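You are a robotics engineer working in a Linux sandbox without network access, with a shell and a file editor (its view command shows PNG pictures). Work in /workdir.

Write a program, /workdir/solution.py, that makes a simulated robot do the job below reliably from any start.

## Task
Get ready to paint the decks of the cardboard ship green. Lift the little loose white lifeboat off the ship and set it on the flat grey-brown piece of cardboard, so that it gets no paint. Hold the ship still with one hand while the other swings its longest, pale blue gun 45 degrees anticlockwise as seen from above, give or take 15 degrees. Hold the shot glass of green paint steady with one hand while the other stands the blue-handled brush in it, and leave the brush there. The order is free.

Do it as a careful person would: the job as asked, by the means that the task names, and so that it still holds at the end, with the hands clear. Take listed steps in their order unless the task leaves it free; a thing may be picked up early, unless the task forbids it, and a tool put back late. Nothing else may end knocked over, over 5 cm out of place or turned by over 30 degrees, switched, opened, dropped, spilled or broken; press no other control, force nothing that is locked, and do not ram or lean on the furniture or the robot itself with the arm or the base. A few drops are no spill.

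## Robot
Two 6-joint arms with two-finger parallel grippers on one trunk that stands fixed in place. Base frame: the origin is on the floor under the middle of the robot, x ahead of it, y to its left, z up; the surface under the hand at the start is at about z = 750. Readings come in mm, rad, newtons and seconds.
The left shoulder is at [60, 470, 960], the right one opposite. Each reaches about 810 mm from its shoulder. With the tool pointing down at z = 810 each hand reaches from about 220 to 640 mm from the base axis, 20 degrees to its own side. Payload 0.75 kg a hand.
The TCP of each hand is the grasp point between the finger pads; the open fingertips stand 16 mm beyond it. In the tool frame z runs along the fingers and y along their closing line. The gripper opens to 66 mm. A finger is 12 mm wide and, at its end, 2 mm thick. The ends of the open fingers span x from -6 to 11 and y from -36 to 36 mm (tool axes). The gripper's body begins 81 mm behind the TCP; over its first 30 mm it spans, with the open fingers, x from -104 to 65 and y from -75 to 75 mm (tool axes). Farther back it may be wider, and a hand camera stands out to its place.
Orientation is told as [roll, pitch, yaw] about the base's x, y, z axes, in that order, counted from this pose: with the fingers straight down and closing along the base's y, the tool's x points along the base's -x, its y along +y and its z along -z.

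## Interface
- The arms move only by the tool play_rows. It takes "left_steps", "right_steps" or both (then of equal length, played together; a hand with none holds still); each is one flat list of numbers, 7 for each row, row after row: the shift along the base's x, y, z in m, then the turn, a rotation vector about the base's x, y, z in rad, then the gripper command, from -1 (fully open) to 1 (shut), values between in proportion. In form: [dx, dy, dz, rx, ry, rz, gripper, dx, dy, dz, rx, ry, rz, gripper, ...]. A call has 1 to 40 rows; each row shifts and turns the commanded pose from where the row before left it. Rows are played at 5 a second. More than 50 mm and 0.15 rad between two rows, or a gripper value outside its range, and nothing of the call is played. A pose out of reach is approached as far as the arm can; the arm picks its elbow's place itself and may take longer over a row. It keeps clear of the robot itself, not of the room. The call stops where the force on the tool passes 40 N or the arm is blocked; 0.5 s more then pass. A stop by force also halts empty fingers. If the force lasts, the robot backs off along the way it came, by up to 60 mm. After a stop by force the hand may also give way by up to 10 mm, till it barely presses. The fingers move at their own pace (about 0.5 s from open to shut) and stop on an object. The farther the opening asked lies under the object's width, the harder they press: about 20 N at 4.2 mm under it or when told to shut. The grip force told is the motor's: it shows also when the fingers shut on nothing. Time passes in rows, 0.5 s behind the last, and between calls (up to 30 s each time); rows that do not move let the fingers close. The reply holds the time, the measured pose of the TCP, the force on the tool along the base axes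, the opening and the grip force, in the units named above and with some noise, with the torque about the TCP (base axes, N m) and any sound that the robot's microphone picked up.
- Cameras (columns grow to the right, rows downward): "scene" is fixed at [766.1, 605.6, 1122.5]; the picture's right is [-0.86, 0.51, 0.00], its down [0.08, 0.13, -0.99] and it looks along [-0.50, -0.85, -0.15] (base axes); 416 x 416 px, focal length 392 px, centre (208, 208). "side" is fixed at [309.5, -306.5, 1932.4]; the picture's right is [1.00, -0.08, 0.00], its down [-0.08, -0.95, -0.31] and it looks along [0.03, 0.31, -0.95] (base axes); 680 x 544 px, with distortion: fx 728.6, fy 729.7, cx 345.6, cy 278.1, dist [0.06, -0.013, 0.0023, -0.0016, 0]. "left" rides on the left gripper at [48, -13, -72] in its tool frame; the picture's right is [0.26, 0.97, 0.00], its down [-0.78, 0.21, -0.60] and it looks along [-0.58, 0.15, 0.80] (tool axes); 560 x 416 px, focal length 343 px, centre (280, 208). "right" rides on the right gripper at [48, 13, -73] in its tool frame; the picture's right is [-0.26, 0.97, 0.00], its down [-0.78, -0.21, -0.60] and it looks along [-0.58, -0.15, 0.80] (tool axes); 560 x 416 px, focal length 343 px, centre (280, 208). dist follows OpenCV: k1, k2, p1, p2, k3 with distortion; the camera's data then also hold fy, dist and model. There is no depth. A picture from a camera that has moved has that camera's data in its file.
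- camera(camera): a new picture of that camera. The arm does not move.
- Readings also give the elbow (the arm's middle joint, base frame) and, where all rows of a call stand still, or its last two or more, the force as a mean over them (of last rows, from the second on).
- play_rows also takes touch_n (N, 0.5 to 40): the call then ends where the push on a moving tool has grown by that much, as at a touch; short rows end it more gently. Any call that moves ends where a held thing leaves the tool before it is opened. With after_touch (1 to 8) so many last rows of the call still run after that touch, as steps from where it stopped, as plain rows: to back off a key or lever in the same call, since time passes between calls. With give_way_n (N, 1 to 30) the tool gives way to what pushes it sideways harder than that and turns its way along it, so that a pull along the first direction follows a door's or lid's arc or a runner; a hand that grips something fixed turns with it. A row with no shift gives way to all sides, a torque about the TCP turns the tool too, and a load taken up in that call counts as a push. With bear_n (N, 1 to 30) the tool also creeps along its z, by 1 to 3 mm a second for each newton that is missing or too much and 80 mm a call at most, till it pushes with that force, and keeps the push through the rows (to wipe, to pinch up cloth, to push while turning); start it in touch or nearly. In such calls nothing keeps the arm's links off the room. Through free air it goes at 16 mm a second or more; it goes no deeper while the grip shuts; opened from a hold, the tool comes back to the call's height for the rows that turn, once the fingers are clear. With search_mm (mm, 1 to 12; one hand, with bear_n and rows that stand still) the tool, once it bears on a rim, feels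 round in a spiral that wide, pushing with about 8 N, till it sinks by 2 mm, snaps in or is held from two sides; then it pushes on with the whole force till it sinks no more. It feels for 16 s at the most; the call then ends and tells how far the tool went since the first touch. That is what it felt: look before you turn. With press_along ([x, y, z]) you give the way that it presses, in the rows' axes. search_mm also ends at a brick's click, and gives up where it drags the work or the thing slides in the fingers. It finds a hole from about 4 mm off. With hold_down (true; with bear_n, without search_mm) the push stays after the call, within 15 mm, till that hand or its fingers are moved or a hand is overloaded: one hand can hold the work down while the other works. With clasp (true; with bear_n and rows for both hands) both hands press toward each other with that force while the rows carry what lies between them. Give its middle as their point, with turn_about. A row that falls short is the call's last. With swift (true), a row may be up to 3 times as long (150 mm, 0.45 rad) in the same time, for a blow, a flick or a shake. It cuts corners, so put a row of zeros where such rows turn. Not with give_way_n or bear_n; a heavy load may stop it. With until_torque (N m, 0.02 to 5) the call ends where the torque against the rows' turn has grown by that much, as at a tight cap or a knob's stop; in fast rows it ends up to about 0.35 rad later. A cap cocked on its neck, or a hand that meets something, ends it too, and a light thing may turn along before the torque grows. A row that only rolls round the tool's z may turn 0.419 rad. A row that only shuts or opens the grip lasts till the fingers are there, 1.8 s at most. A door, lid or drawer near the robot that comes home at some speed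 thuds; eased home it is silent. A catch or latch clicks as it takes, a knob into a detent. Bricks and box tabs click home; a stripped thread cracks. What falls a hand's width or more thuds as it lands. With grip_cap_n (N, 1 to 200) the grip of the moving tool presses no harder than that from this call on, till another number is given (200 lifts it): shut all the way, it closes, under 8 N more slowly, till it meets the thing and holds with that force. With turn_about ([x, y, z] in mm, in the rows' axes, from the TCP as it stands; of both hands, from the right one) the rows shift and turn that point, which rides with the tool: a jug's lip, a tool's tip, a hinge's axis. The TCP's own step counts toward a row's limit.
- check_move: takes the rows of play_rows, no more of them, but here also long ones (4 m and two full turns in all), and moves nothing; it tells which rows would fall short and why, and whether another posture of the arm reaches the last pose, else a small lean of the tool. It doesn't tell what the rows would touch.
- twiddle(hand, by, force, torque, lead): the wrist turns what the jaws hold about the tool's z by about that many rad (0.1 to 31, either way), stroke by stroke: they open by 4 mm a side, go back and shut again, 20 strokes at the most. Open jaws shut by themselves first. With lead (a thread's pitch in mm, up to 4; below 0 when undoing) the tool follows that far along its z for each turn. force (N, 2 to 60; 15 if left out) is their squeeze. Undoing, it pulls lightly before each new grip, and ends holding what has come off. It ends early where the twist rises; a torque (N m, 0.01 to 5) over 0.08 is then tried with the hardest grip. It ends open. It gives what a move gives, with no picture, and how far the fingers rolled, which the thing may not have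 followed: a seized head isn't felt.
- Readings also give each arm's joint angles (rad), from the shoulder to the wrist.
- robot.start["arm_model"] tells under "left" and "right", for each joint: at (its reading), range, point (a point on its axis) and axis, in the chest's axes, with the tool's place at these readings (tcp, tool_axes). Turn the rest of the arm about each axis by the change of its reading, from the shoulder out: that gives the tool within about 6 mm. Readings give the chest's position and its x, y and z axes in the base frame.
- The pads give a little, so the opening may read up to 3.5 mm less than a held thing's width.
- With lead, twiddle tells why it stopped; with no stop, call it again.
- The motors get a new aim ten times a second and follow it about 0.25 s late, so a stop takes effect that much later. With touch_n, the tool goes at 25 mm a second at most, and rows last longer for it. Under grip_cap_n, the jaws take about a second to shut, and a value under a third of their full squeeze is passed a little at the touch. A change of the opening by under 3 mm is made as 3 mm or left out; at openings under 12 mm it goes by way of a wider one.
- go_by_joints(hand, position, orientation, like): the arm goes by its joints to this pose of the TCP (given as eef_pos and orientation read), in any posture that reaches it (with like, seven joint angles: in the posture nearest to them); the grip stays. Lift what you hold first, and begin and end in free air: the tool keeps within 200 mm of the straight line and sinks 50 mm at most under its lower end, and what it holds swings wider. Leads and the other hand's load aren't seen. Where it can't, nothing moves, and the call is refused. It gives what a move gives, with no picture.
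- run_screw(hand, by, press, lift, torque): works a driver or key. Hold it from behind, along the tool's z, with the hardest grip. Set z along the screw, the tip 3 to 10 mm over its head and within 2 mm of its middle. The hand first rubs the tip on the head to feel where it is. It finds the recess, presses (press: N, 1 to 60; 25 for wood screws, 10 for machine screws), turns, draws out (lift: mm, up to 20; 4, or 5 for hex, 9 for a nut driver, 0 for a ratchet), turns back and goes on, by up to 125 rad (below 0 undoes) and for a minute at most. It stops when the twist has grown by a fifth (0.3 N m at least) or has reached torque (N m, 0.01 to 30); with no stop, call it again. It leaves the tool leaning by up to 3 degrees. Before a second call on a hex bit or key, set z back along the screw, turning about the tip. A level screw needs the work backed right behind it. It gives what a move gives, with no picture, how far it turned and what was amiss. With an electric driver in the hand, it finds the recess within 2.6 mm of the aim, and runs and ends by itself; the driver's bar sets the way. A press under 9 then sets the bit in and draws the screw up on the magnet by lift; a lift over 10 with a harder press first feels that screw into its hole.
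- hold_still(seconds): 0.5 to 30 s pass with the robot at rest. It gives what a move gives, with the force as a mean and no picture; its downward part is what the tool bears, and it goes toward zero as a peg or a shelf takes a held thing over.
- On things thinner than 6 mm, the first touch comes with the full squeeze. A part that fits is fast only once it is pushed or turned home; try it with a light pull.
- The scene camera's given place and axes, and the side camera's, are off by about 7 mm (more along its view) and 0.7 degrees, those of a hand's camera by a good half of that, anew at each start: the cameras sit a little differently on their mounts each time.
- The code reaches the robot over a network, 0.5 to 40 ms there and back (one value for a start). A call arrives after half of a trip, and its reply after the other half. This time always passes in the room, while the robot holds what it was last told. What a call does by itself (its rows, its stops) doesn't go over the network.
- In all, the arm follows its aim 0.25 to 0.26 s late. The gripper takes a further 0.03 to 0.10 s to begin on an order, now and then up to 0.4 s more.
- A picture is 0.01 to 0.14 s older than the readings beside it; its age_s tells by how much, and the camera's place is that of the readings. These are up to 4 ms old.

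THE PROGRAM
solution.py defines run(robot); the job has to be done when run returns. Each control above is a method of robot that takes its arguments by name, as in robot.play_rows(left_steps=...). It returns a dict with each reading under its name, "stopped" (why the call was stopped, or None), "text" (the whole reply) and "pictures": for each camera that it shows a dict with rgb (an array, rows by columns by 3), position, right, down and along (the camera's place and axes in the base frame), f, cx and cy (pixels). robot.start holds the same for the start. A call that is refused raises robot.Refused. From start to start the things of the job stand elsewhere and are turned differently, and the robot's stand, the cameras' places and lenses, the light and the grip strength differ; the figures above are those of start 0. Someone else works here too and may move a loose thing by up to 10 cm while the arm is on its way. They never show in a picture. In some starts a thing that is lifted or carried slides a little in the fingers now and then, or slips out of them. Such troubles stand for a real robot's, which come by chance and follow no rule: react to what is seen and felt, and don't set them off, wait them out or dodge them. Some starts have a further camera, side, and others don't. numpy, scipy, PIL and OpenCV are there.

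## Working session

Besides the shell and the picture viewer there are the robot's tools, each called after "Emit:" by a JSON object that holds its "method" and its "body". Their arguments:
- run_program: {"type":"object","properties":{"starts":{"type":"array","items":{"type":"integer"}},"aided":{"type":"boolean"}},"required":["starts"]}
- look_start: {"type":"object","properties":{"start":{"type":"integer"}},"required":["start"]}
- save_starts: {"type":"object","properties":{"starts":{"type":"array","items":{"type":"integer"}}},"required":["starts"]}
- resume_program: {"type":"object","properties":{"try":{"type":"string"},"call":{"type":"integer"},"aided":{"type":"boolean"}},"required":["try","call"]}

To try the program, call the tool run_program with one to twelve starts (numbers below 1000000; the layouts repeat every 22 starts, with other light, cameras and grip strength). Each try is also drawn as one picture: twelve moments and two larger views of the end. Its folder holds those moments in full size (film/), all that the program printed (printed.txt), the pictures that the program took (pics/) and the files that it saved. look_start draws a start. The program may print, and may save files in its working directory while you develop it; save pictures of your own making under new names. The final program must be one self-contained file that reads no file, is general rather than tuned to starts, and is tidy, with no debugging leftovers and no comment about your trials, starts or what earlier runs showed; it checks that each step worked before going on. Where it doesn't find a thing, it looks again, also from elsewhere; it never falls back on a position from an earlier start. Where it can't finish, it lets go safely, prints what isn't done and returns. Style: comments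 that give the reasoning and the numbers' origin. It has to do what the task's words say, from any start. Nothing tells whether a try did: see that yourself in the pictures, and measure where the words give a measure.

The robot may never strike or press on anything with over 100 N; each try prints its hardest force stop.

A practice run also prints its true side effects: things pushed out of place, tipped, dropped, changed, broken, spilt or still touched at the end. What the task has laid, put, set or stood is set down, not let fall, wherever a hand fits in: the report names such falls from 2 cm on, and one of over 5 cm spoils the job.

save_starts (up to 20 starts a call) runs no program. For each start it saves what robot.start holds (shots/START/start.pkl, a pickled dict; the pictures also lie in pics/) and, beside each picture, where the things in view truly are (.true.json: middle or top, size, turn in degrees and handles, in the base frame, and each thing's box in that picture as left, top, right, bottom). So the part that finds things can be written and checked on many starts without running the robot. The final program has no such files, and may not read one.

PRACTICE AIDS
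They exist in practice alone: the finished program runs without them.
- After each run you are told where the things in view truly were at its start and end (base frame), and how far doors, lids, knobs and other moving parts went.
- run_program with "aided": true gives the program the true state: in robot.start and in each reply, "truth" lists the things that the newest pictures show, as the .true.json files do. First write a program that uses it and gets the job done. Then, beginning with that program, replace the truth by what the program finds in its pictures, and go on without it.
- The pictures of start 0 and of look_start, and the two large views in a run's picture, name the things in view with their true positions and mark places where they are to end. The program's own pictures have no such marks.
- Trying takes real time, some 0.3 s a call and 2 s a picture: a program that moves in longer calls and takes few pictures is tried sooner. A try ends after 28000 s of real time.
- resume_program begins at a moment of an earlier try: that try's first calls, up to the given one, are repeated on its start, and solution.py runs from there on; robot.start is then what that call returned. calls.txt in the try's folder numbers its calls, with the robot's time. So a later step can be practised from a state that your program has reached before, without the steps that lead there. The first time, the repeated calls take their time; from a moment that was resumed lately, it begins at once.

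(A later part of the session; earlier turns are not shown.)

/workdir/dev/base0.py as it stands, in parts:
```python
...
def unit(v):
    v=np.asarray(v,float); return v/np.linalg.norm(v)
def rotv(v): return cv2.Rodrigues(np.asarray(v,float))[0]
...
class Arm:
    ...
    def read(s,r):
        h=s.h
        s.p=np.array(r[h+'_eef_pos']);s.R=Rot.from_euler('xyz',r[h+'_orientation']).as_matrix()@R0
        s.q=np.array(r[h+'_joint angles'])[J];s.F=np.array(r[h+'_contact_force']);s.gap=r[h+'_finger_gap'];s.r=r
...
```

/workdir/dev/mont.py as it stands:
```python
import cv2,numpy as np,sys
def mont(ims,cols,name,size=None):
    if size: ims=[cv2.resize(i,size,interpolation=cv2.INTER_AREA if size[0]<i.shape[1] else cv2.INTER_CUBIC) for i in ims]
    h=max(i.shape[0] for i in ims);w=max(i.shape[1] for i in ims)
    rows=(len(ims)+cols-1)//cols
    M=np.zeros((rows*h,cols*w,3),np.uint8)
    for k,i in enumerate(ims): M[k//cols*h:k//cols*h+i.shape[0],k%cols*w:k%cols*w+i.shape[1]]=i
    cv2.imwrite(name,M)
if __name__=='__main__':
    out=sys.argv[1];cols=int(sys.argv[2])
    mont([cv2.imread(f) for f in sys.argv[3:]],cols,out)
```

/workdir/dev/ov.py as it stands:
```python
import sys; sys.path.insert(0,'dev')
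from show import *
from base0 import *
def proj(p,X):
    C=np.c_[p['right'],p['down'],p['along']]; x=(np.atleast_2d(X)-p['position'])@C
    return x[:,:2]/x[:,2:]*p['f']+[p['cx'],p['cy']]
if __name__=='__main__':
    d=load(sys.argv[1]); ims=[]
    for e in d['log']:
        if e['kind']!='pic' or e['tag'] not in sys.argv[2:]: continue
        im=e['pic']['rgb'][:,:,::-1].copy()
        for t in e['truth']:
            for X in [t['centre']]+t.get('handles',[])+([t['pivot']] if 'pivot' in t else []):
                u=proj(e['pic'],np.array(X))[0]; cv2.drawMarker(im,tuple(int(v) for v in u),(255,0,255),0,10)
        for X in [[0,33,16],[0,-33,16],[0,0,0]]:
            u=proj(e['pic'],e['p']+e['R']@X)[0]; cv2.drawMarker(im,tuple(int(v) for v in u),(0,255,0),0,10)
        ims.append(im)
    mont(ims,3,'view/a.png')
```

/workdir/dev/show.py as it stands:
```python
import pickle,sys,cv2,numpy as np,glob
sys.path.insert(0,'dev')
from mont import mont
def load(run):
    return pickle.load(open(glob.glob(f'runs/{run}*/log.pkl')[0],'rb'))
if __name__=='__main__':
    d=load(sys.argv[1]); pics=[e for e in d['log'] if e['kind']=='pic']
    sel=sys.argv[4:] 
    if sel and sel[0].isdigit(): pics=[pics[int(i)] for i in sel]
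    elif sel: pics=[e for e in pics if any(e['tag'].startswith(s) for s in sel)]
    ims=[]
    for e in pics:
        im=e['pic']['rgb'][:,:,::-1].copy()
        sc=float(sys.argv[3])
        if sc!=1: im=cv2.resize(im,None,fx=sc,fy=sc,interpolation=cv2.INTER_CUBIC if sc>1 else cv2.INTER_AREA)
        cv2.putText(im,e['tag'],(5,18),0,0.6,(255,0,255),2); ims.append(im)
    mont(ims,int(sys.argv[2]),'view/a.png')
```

```bash
cd /workdir
python3 - <<'E'
import sys; sys.path.insert(0,'dev')
from ov import *
ims=[]
for s in [2,4,13,6]:
    st=pickle.load(open(f'shots/{s}/start.pkl','rb')); p=st['pictures']['scene']
    im=cv2.resize(((p['rgb'][:,:,::-1]/255.)**0.6*255).astype(np.uint8),None,fx=2,fy=2,interpolation=cv2.INTER_CUBIC)
    def line(a,b,c):
        u=proj(p,np.linspace(a,b,40))*2
        for v in u: cv2.circle(im,tuple(int(t) for t in v),1,c,-1)
    for z in (790,830): line([170,-600,z],[170,600,z],(255,0,255))
    ims.append(im)
mont(ims,2,'view/a.png')
E
```

```text
(no output)
```

View /workdir/view/a.png

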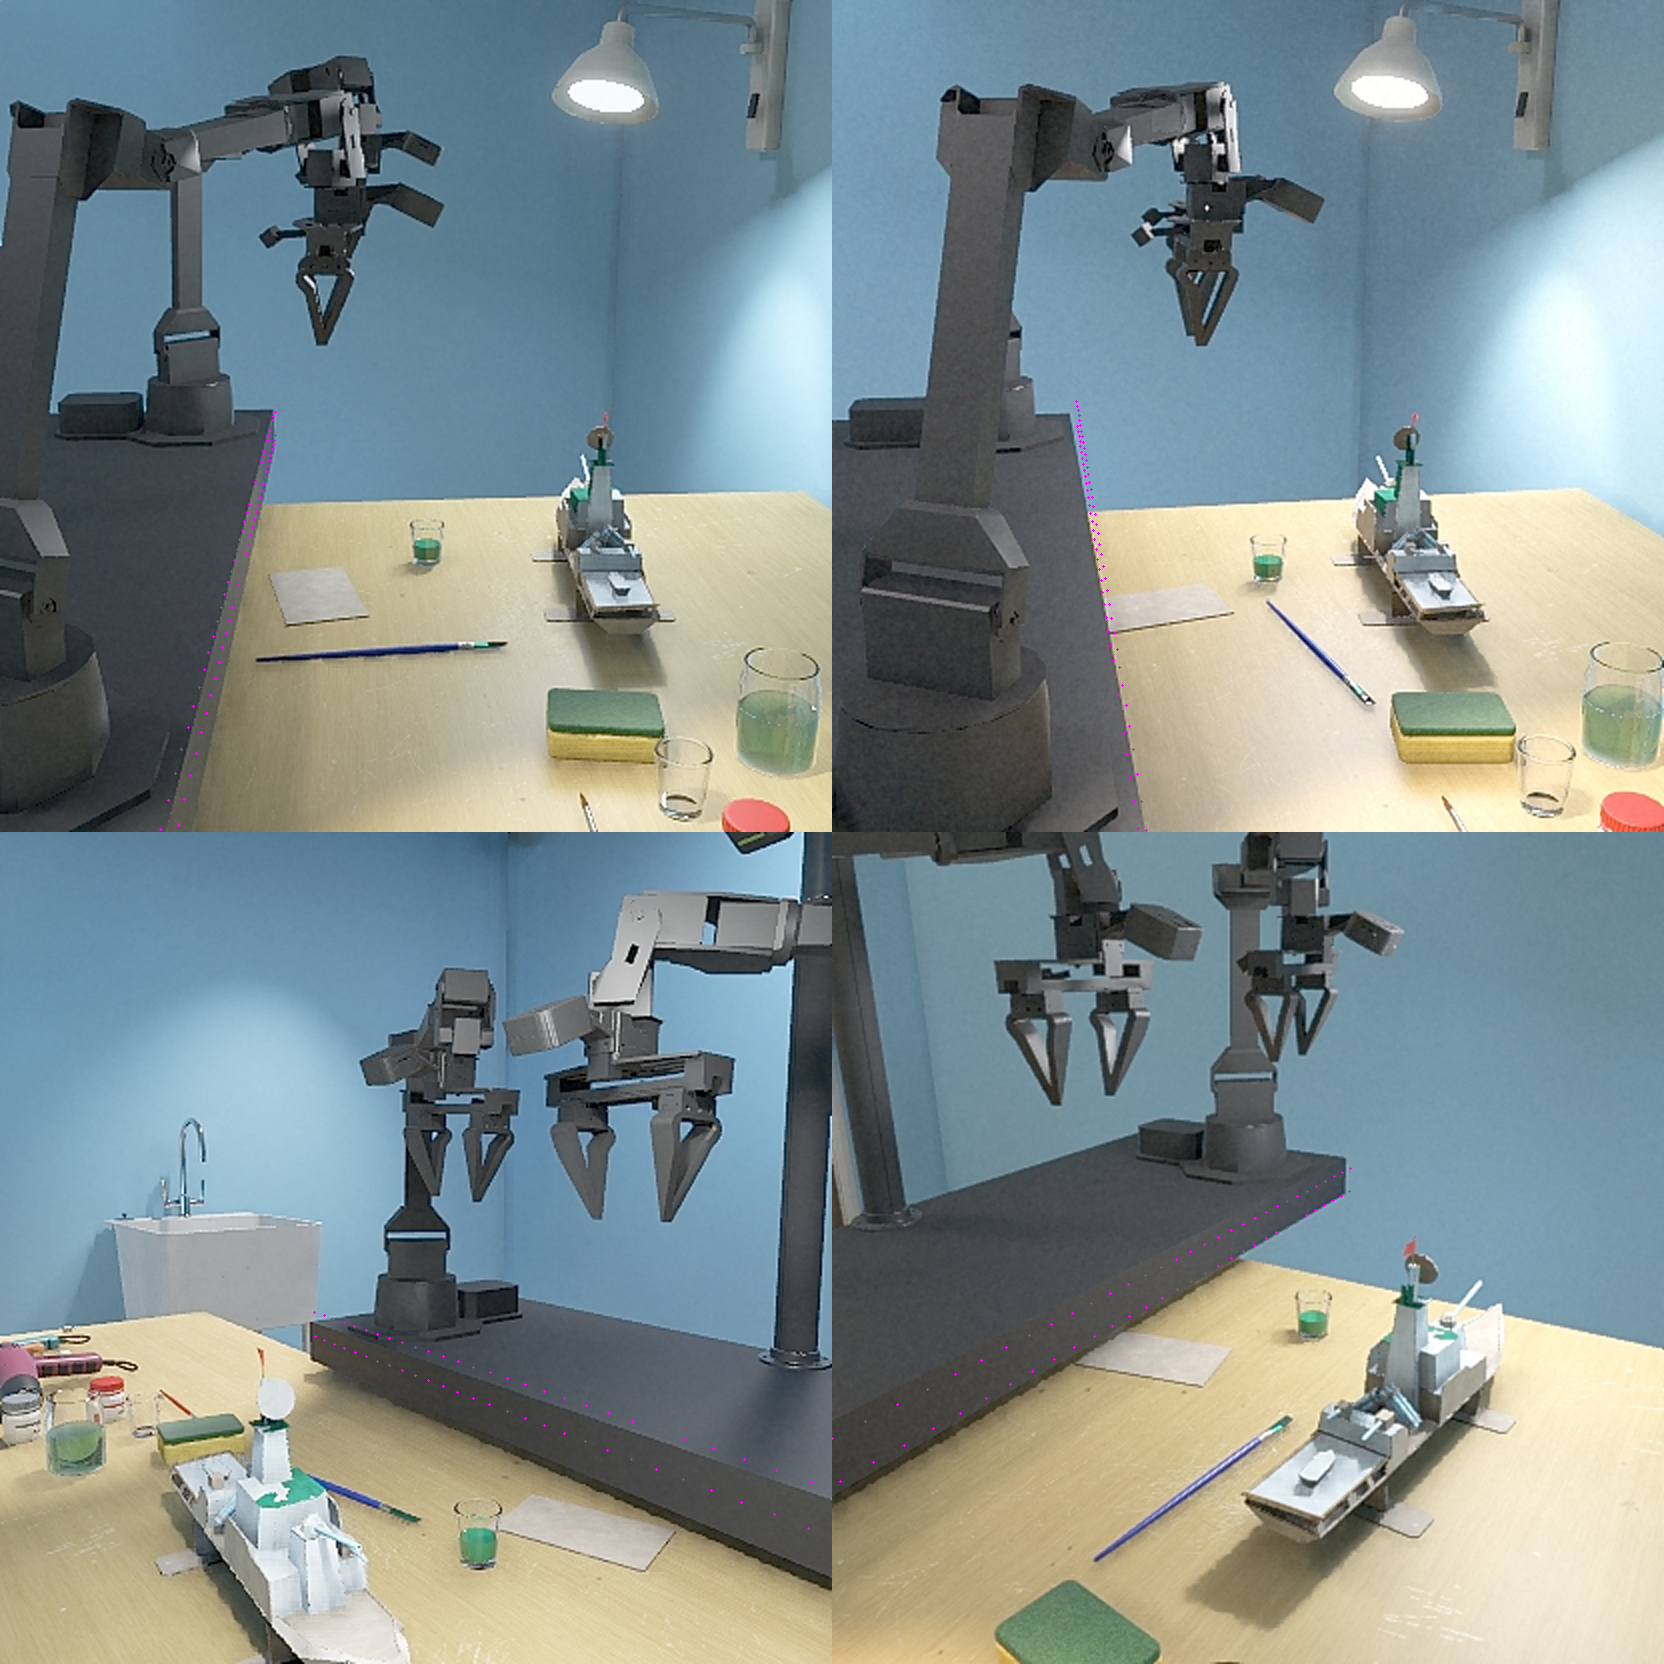

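```bash
cd /workdir; cat > dev/fing.py <<'E'
import sys; sys.path.insert(0,'dev')
from ov import *
from scipy.optimize import least_squares
from scipy.ndimage import map_coordinates
np.set_printoptions(precision=2,suppress=True,linewidth=200)
cams={('005_start2','right'):[1.83,2.05,-2.67,0.23,-0.34,-0.04],('005_start2','left'):[-5.71,2.01,4.22,-0.13,0.28,-0.05],('005_start3','right'):[6.24,-0.08,-1.2,0.27,0.23,0],('005_start3','left'):[-0.78,-4.29,5.84,-0.18,-0.03,0.06]}
V=[]
for (n,h),c in cams.items():
    d=load(n); E=[e for e in d['log'] if e['kind']=='pic' and e['h']==h]
    im=np.percentile([e['pic']['rgb'] for e in E],80,axis=0).astype(np.uint8)
    ct=np.mean([e['R'].T@(e['pic']['position']-e['p']) for e in E],0)+c[:3]
    cR=rotv(np.radians(c[3:]))@Rot.from_matrix([e['R'].T@np.c_[e['pic']['right'],e['pic']['down'],e['pic']['along']] for e in E]).mean().as_matrix()
    V.append((im,ct,cR))
def segs(m,s):
    f=np.array([1,s,1]);o=np.array([0,33*s,0])
    A=np.array([m[0],0,16]);B=np.array([m[1],0,16]);B2=np.array([m[2],0,-34]);A1=np.array([m[3],2,16]);A2=np.array([m[4],m[5],-34])
    return [(A*f+o,B*f+o),(B*f+o,B2*f+o),(A1*f+o,A2*f+o)]
def pr(X,v,c):
    x=(X-v[1]-c[:3])@(rotv(c[3:])@v[2]); return x[...,:2]/x[...,2:]*343.3+[280,208]
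x=np.r_[-1.5,8.5,18,-1.5,-12,20,np.zeros(24)]
ts=[np.linspace(.2,.8,8),np.linspace(.05,.75,20),np.linspace(.05,.6,20)]
for r in [40,25,10,5,3]:
    obs=[]
    for k,v in enumerate(V):
        g=v[0].astype(float)[...,0]
        for s in(-1,1):
            for j,(a,b) in enumerate(segs(x[:6],s)):
                u=pr(a+ts[j][:,None]*(b-a),v,x[6+6*k:12+6*k]); t=unit(u[-1]-u[0]); n=np.array([-t[1],t[0]])
                cen=pr(np.array([4,s*38,-5]),v,x[6+6*k:12+6*k])
                if n@(u[0]-cen)<0:n=-n
                o=np.arange(-r,r+.01,.1);P=u[:,None]+o[:,None]*n
                pf=map_coordinates(g,[P[...,1],P[...,0]],order=1,mode='nearest'); gr=pf[:,16:]-pf[:,:-16]
                obs.append((k,s,j,u+o[8:-8][gr.argmax(1)][:,None]*n))
    def res(x):
        R=[]
        for k,s,j,w in obs:
            a,b=segs(x[:6],s)[j]; u=pr(np.array([a,b]),V[k],x[6+6*k:12+6*k]); t=unit(u[1]-u[0]); R+=list((w-u[0])@[-t[1],t[0]]/0.5)
        return np.r_[R,x[6:]/np.tile([.7]*3+[.002]*3,4)]
    S=least_squares(res,x,loss='soft_l1');x=S.x; print(x[:6],np.std(S.fun[:-24])*.5)
print(x[6:].reshape(4,6)*[1,1,1,57,57,57])
ims=[]
for k,v in enumerate(V):
    im=cv2.resize(v[0][:,:,::-1],None,fx=1.5,fy=1.5)
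    for s in(-1,1):
        for a,b in segs(x[:6],s):
            for u in pr(np.linspace(a,b,12),v,x[6+6*k:12+6*k]): cv2.circle(im,tuple(int(t) for t in (u+.5)*1.5),1,(255,0,255),-1)
    ims.append(im[80:560])
mont(ims,2,'view/a.png')
E
python3 dev/fing.py
```

```text
[-1.92  8.17 25.07 -7.6  -6.03  0.93] 14.969805143566171
[-2.61  8.17 25.21 -5.69  0.68 -5.74] 0.6526312952731265
[281.21   8.09  25.15  -5.79   2.35  -6.67] 0.6841296747810333
[294.45   8.37  25.3   -5.98   1.01  -5.82] 0.915943130449004
[295.67   8.95  25.65  -5.73   1.02  -5.84] 0.6315716305259332
[[-0.07 -8.58 -0.46 -4.13  0.22 -1.6 ]
 [ 1.63  5.64  1.07  3.23 -1.06  1.06]
 [-2.58 -7.41 -0.96 -3.56  1.72 -1.43]
 [ 0.1  10.03 -1.55  5.7   0.39  2.07]]
```

View /workdir/view/a.png

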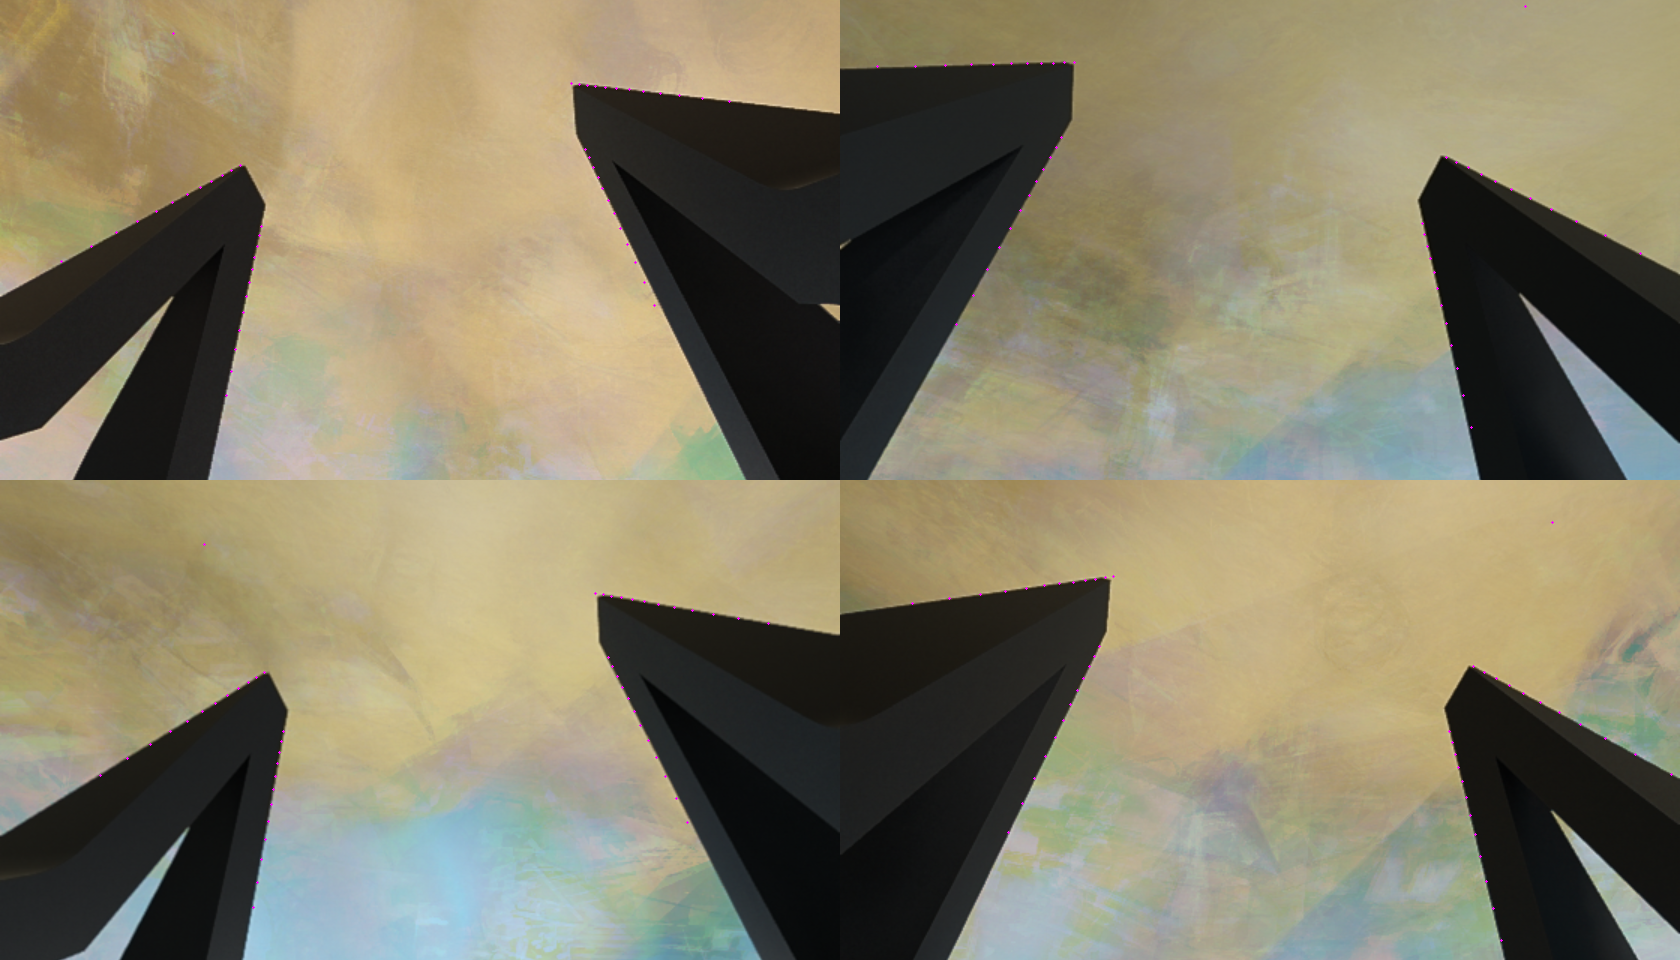

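```bash
cd /workdir; python3 - <<'E'
import re
s=open('dev/fing.py').read()
s=s.replace('''    A=np.array([m[0],0,16]);B=np.array([m[1],0,16]);B2=np.array([m[2],0,-34]);A1=np.array([m[3],2,16]);A2=np.array([m[4],m[5],-34])
    return [(A*f+o,B*f+o),(B*f+o,B2*f+o),(A1*f+o,A2*f+o)]''','''    A=np.array([m[0],0,16]);B=np.array([m[1],0,16]);B2=np.array([m[2],m[3],-14]);A2=np.array([m[4],m[5],-14])
    return [(A*f+o,B*f+o),(B*f+o,B2*f+o),(A*f+o,A2*f+o)]''')
s=s.replace('x=np.r_[-1.5,8.5,18,-1.5,-12,20,','x=np.r_[-2.5,8.3,18,0,-12,0,').replace('[40,25,10,5,3]','[12,8,5,3]').replace('np.linspace(.05,.75,20),np.linspace(.05,.6,20)','np.linspace(.05,1,20),np.linspace(.05,1,20)').replace('np.array([4,s*38,-5])','np.array([3,s*33,5])').replace('linspace(.2,.8,8)','linspace(.3,.8,10)')
open('dev/fing.py','w').write(s)
E
python3 dev/fing.py
```

```text
[ -1.36   8.98  15.08  13.28 -11.04   2.35] 1.588891568216821
[ -1.43   9.    15.08  13.15 -11.36   2.55] 0.20092498138217665
[ -1.43   9.    15.03  13.29 -11.35   2.55] 0.19713371122022263
[ -1.42   9.    15.08  13.16 -11.34   2.54] 0.19612946214619192
[[ 0.05 -0.24  0.23  0.04  0.   -0.05]
 [ 0.12 -0.09  0.14 -0.01 -0.   -0.01]
 [-0.06 -0.28  0.8   0.01  0.05  0.  ]
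 [-0.11 -0.15  0.52  0.14 -0.01 -0.16]]
```

View /workdir/view/a.png

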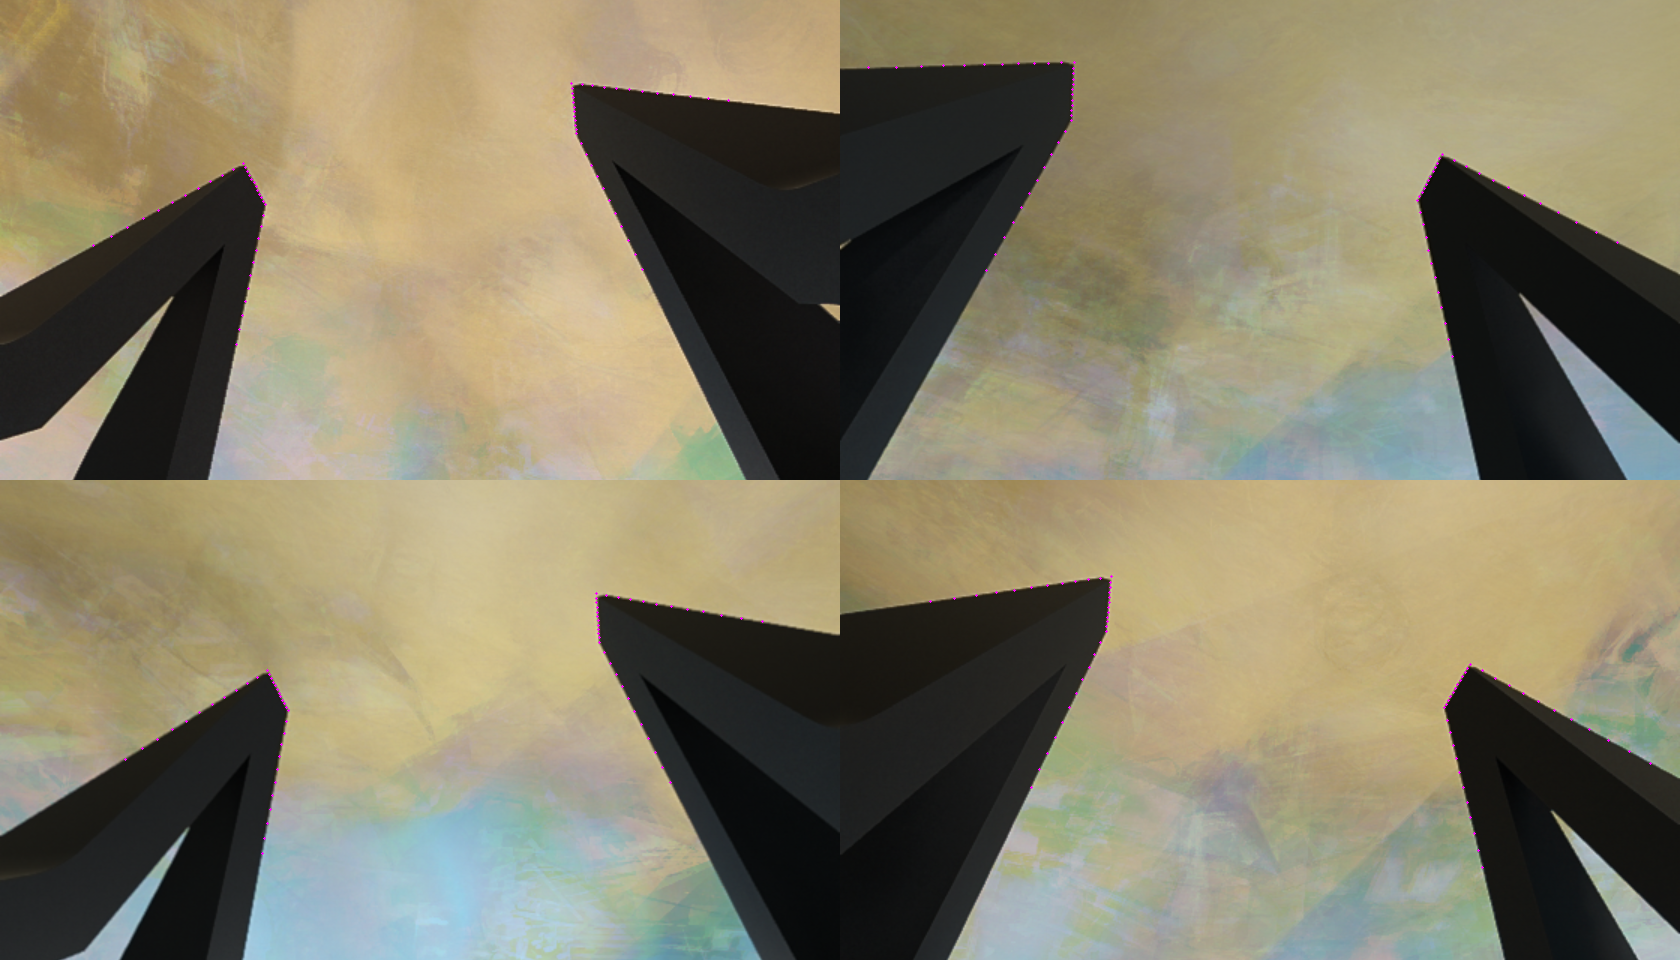

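```bash
cd /workdir; mkdir -p src
cat > src/a_geometry.py <<'E'
import itertools
from collections import namedtuple

import cv2
import numpy as np
from scipy.ndimage import map_coordinates
from scipy.optimize import least_squares
from scipy.spatial.transform import Rotation


class Trouble(Exception):
    """A step did not work; the text says what was seen or felt."""


# --------------------------------------------------------------------------------------
# Geometry. Lengths are in mm and angles in rad, in the base frame unless said otherwise.
# --------------------------------------------------------------------------------------

DEG = np.pi / 180
UP = np.array([0.0, 0.0, 1.0])
TOOL_DOWN = np.diag([-1.0, 1.0, -1.0])  # the tool's axes at orientation [0, 0, 0]


def unit(v):
    return np.asarray(v, float) / np.linalg.norm(v)


def turn(vector):
    """Rotation matrix of a rotation vector."""
    return cv2.Rodrigues(np.asarray(vector, float))[0]


def turn_vector(matrix):
    return Rotation.from_matrix(matrix).as_rotvec()


def about_y(angle):
    c, s = np.cos(angle), np.sin(angle)
    return np.array([[c, 0, s], [0, 1, 0], [-s, 0, c]])


def about_z(angle):
    c, s = np.cos(angle), np.sin(angle)
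    return np.array([[c, -s, 0], [s, c, 0], [0, 0, 1]])


def level(azimuth):
    """Horizontal unit vector."""
    return np.array([np.cos(azimuth), np.sin(azimuth), 0.0])


def azimuth_of(v):
    return np.arctan2(v[1], v[0])


def wrap(angle):
    return (angle + np.pi) % (2 * np.pi) - np.pi


def aim(azimuth, tilt, roll=0.0):
    """Tool axes for fingers that lean by tilt from straight down toward azimuth. Without
    roll they close level, and the hand's camera is on the low, near side."""
    return about_z(azimuth) @ about_y(-tilt) @ about_z(roll) @ TOOL_DOWN


class Pose(namedtuple("Pose", "p R")):
    """Origin and axes of a frame."""

    def to_base(self, points):
        return np.asarray(points, float) @ self.R.T + self.p

    def to_own(self, points):
        return (np.asarray(points, float) - self.p) @ self.R

    def shifted(self, by):
        return Pose(self.p + by, self.R)

    def toward(self, other, share):
        return Pose(self.p + share * (other.p - self.p),
                    turn(share * turn_vector(other.R @ self.R.T)) @ self.R)

    def apart(self, other):
        """Distance and angle between two poses."""
        return np.linalg.norm(other.p - self.p), np.linalg.norm(turn_vector(other.R @ self.R.T))


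def pose_with(own_point, base_point, axes):
    """The pose with these axes that brings a point of its own to a point of the base frame."""
    return Pose(np.asarray(base_point, float) - axes @ own_point, axes)


JOINTS = [0, 1, 3, 4, 5, 6]  # of the seven readings, the third belongs to no joint


class Chain:
    """An arm's kinematics: waist, shoulder, elbow and a spherical wrist (roll, pitch, roll)."""

    def __init__(self, start, hand):
        model = start["arm_model"][hand]
        points = np.array(model["point"])[JOINTS]
        at = np.array(model["at"])[JOINTS]
        mirror = np.sign(model["axis"][0][2])
        upper = points[2] - points[1]
        self.signs = np.array([mirror, 1, 1, mirror, 1, mirror])
        self.limits = np.array(model["range"])[JOINTS]
        self.shoulder = points[1] + np.round(start["chest position"])
        self.upper = np.linalg.norm(upper)
        self.crank = np.arctan2(upper @ level(mirror * at[0]), upper[2]) - at[1]
        self.fore = np.linalg.norm(points[4] - points[2])
        self.hand = np.linalg.norm(model["tcp"] - points[4])

    def links(self, joints):
        """The tool's pose, and a point and the axis of every joint."""
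        q = joints * self.signs
        waist = about_z(q[0])
        elbow = self.shoulder + self.upper * (waist @ about_y(q[1] + self.crank))[:, 2]
        fore = waist @ about_y(q[1] + q[2]) @ about_z(q[3])
        wrist = elbow + self.fore * fore[:, 2]
        tool = fore @ about_y(q[4]) @ about_z(q[5])
        points = np.array([self.shoulder, self.shoulder, elbow, wrist, wrist, wrist])
        axes = np.array([UP, waist[:, 1], waist[:, 1], fore[:, 2], fore[:, 1], tool[:, 2]])
        return Pose(wrist + self.hand * tool[:, 2], tool), points, axes * self.signs[:, None]

    def pose(self, joints):
        return self.links(joints)[0]

    def solve(self, pose):
        """Joint angles with the wrist bent the way it is at the start; None if out of reach."""
        reach = pose.p - self.hand * pose.R[:, 2] - self.shoulder
        cosine = (reach @ reach - self.upper ** 2 - self.fore ** 2) / (2 * self.upper * self.fore)
        if abs(cosine) >= 1:
            return None
        bend, waist = np.arccos(cosine), azimuth_of(reach)
        upper = (np.arctan2(np.hypot(*reach[:2]), reach[2])
                 - np.arctan2(self.fore * np.sin(bend), self.upper + self.fore * cosine))
        rest = (about_z(waist) @ about_y(upper + bend)).T @ pose.R
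        return self.signs * [waist, upper - self.crank, bend + self.crank,
                             np.arctan2(rest[1, 2], rest[0, 2]), np.arccos(np.clip(rest[2, 2], -1, 1)),
                             np.arctan2(rest[2, 1], -rest[2, 0])]

    def ease(self, joints):
        """How far (rad) a posture is from the joints' stops and from a straight elbow or wrist.
        The margins cover the joints' offsets (to 6 degrees) and the lead of their commands."""
        if joints is None:
            return -np.inf
        stops = min((joints - self.limits[:, 0]).min(), (self.limits[:, 1] - joints).min())
        return min(stops - 0.13, joints[2] - self.crank - 0.3, joints[4] - 0.3)
E
python3 - <<'E'
import sys; sys.path.insert(0,'dev')
from show import load
exec(open('src/a_geometry.py').read())
np.set_printoptions(precision=3,suppress=True,linewidth=200)
for n in ['005_start2','005_start3','004']:
  d=load(n)
  for h in ['left','right']:
    c=Chain(d['start'],h); print(c.shoulder,c.upper,c.crank,c.fore,c.hand)
    E=[e for e in d['log'] if e['h']==h and e['kind']=='pic']
    D=np.array([c.solve(Pose(e['p'],e['R']))-e['q'] for e in E]); print(np.degrees(D.mean(0)),np.degrees(D.std(0)))
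    D=np.array([c.pose(e['q']).p-e['p'] for e in E]); print(D.mean(0),D.std(0))
    T=np.array([c.pose(e['q']).to_own(e['pic']['position']) for e in E]); print(' cam by q',T.mean(0),T.std(0))
    T=np.array([Pose(e['p'],e['R']).to_own(e['pic']['position']) for e in E]); print(' cam by eef',T.mean(0),T.std(0))
E
```

```text
[ 60. 470. 960.] 305.8359364103571 0.19586217489052823 299.98141609106386 199.80923402085298
[ 0.004 -0.004 -0.013 -0.004 -0.027  0.06 ] [0.039 0.043 0.057 0.061 0.064 0.062]
[-0.084  0.136 -0.121] [0.311 0.265 0.329]
 cam by q [ 48.79  -12.944 -72.854] [0.298 0.509 0.342]
 cam by eef [ 48.894 -12.873 -72.8  ] [0.214 0.526 0.23 ]
[  60. -470.  960.] 305.85439346198706 0.1958928295830421 300.0136996871976 199.71407061096122
[-0.009 -0.013  0.035  0.    -0.052  0.041] [0.032 0.043 0.064 0.054 0.068 0.056]
[-0.074  0.02   0.061] [0.212 0.237 0.297]
 cam by q [ 48.123  13.495 -73.476] [0.586 0.391 0.315]
 cam by eef [ 48.154  13.515 -73.574] [0.62  0.368 0.205]
[ 60. 470. 960.] 305.82047021087385 0.19581298241343875 300.09341878821664 199.71932805815266
[-0.001 -0.015  0.028 -0.014 -0.037  0.059] [0.039 0.041 0.062 0.062 0.07  0.064]
[-0.066 -0.012 -0.014] [0.25  0.286 0.354]
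 cam by q [ 48.178 -13.165 -72.537] [0.453 0.302 0.334]
 cam by eef [ 48.19  -13.121 -72.583] [0.431 0.265 0.173]
[  60. -470.  960.] 305.87785143746515 0.1958672299081321 300.0056499467968 199.71452125471498
[ 0.008 -0.011  0.036 -0.004 -0.05   0.06 ] [0.037 0.05  0.065 0.072 0.059 0.073]
[ 0.034 -0.029  0.065] [0.308 0.227 0.379]
 cam by q [ 48.593  12.551 -73.236] [0.369 0.401 0.324]
 cam by eef [ 48.557  12.511 -73.329] [0.363 0.342 0.183]
[ 60. 470. 960.] 305.81773983861694 0.19575648310285051 300.08193881005235 199.7098645535568
[-0.003  0.008 -0.021  0.036  0.002  0.014] [0.03  0.036 0.052 0.078 0.053 0.09 ]
[-0.105  0.06  -0.079] [0.166 0.337 0.276]
 cam by q [ 49.821 -12.609 -71.233] [0.25  0.246 0.463]
 cam by eef [ 49.956 -12.598 -71.267] [0.284 0.18  0.253]
[  60. -470.  960.] 305.8314241538956 0.19604918428025514 299.97941596049554 199.71747544969617
[ 0.005 -0.028  0.053  0.287 -0.087 -0.189] [0.033 0.023 0.049 0.445 0.051 0.422]
[-0.01 -0.12 -0.16] [0.297 0.206 0.229]
 cam by q [ 46.816  12.916 -73.004] [0.365 0.438 0.292]
 cam by eef [ 46.886  12.753 -73.025] [0.24  0.356 0.228]
```

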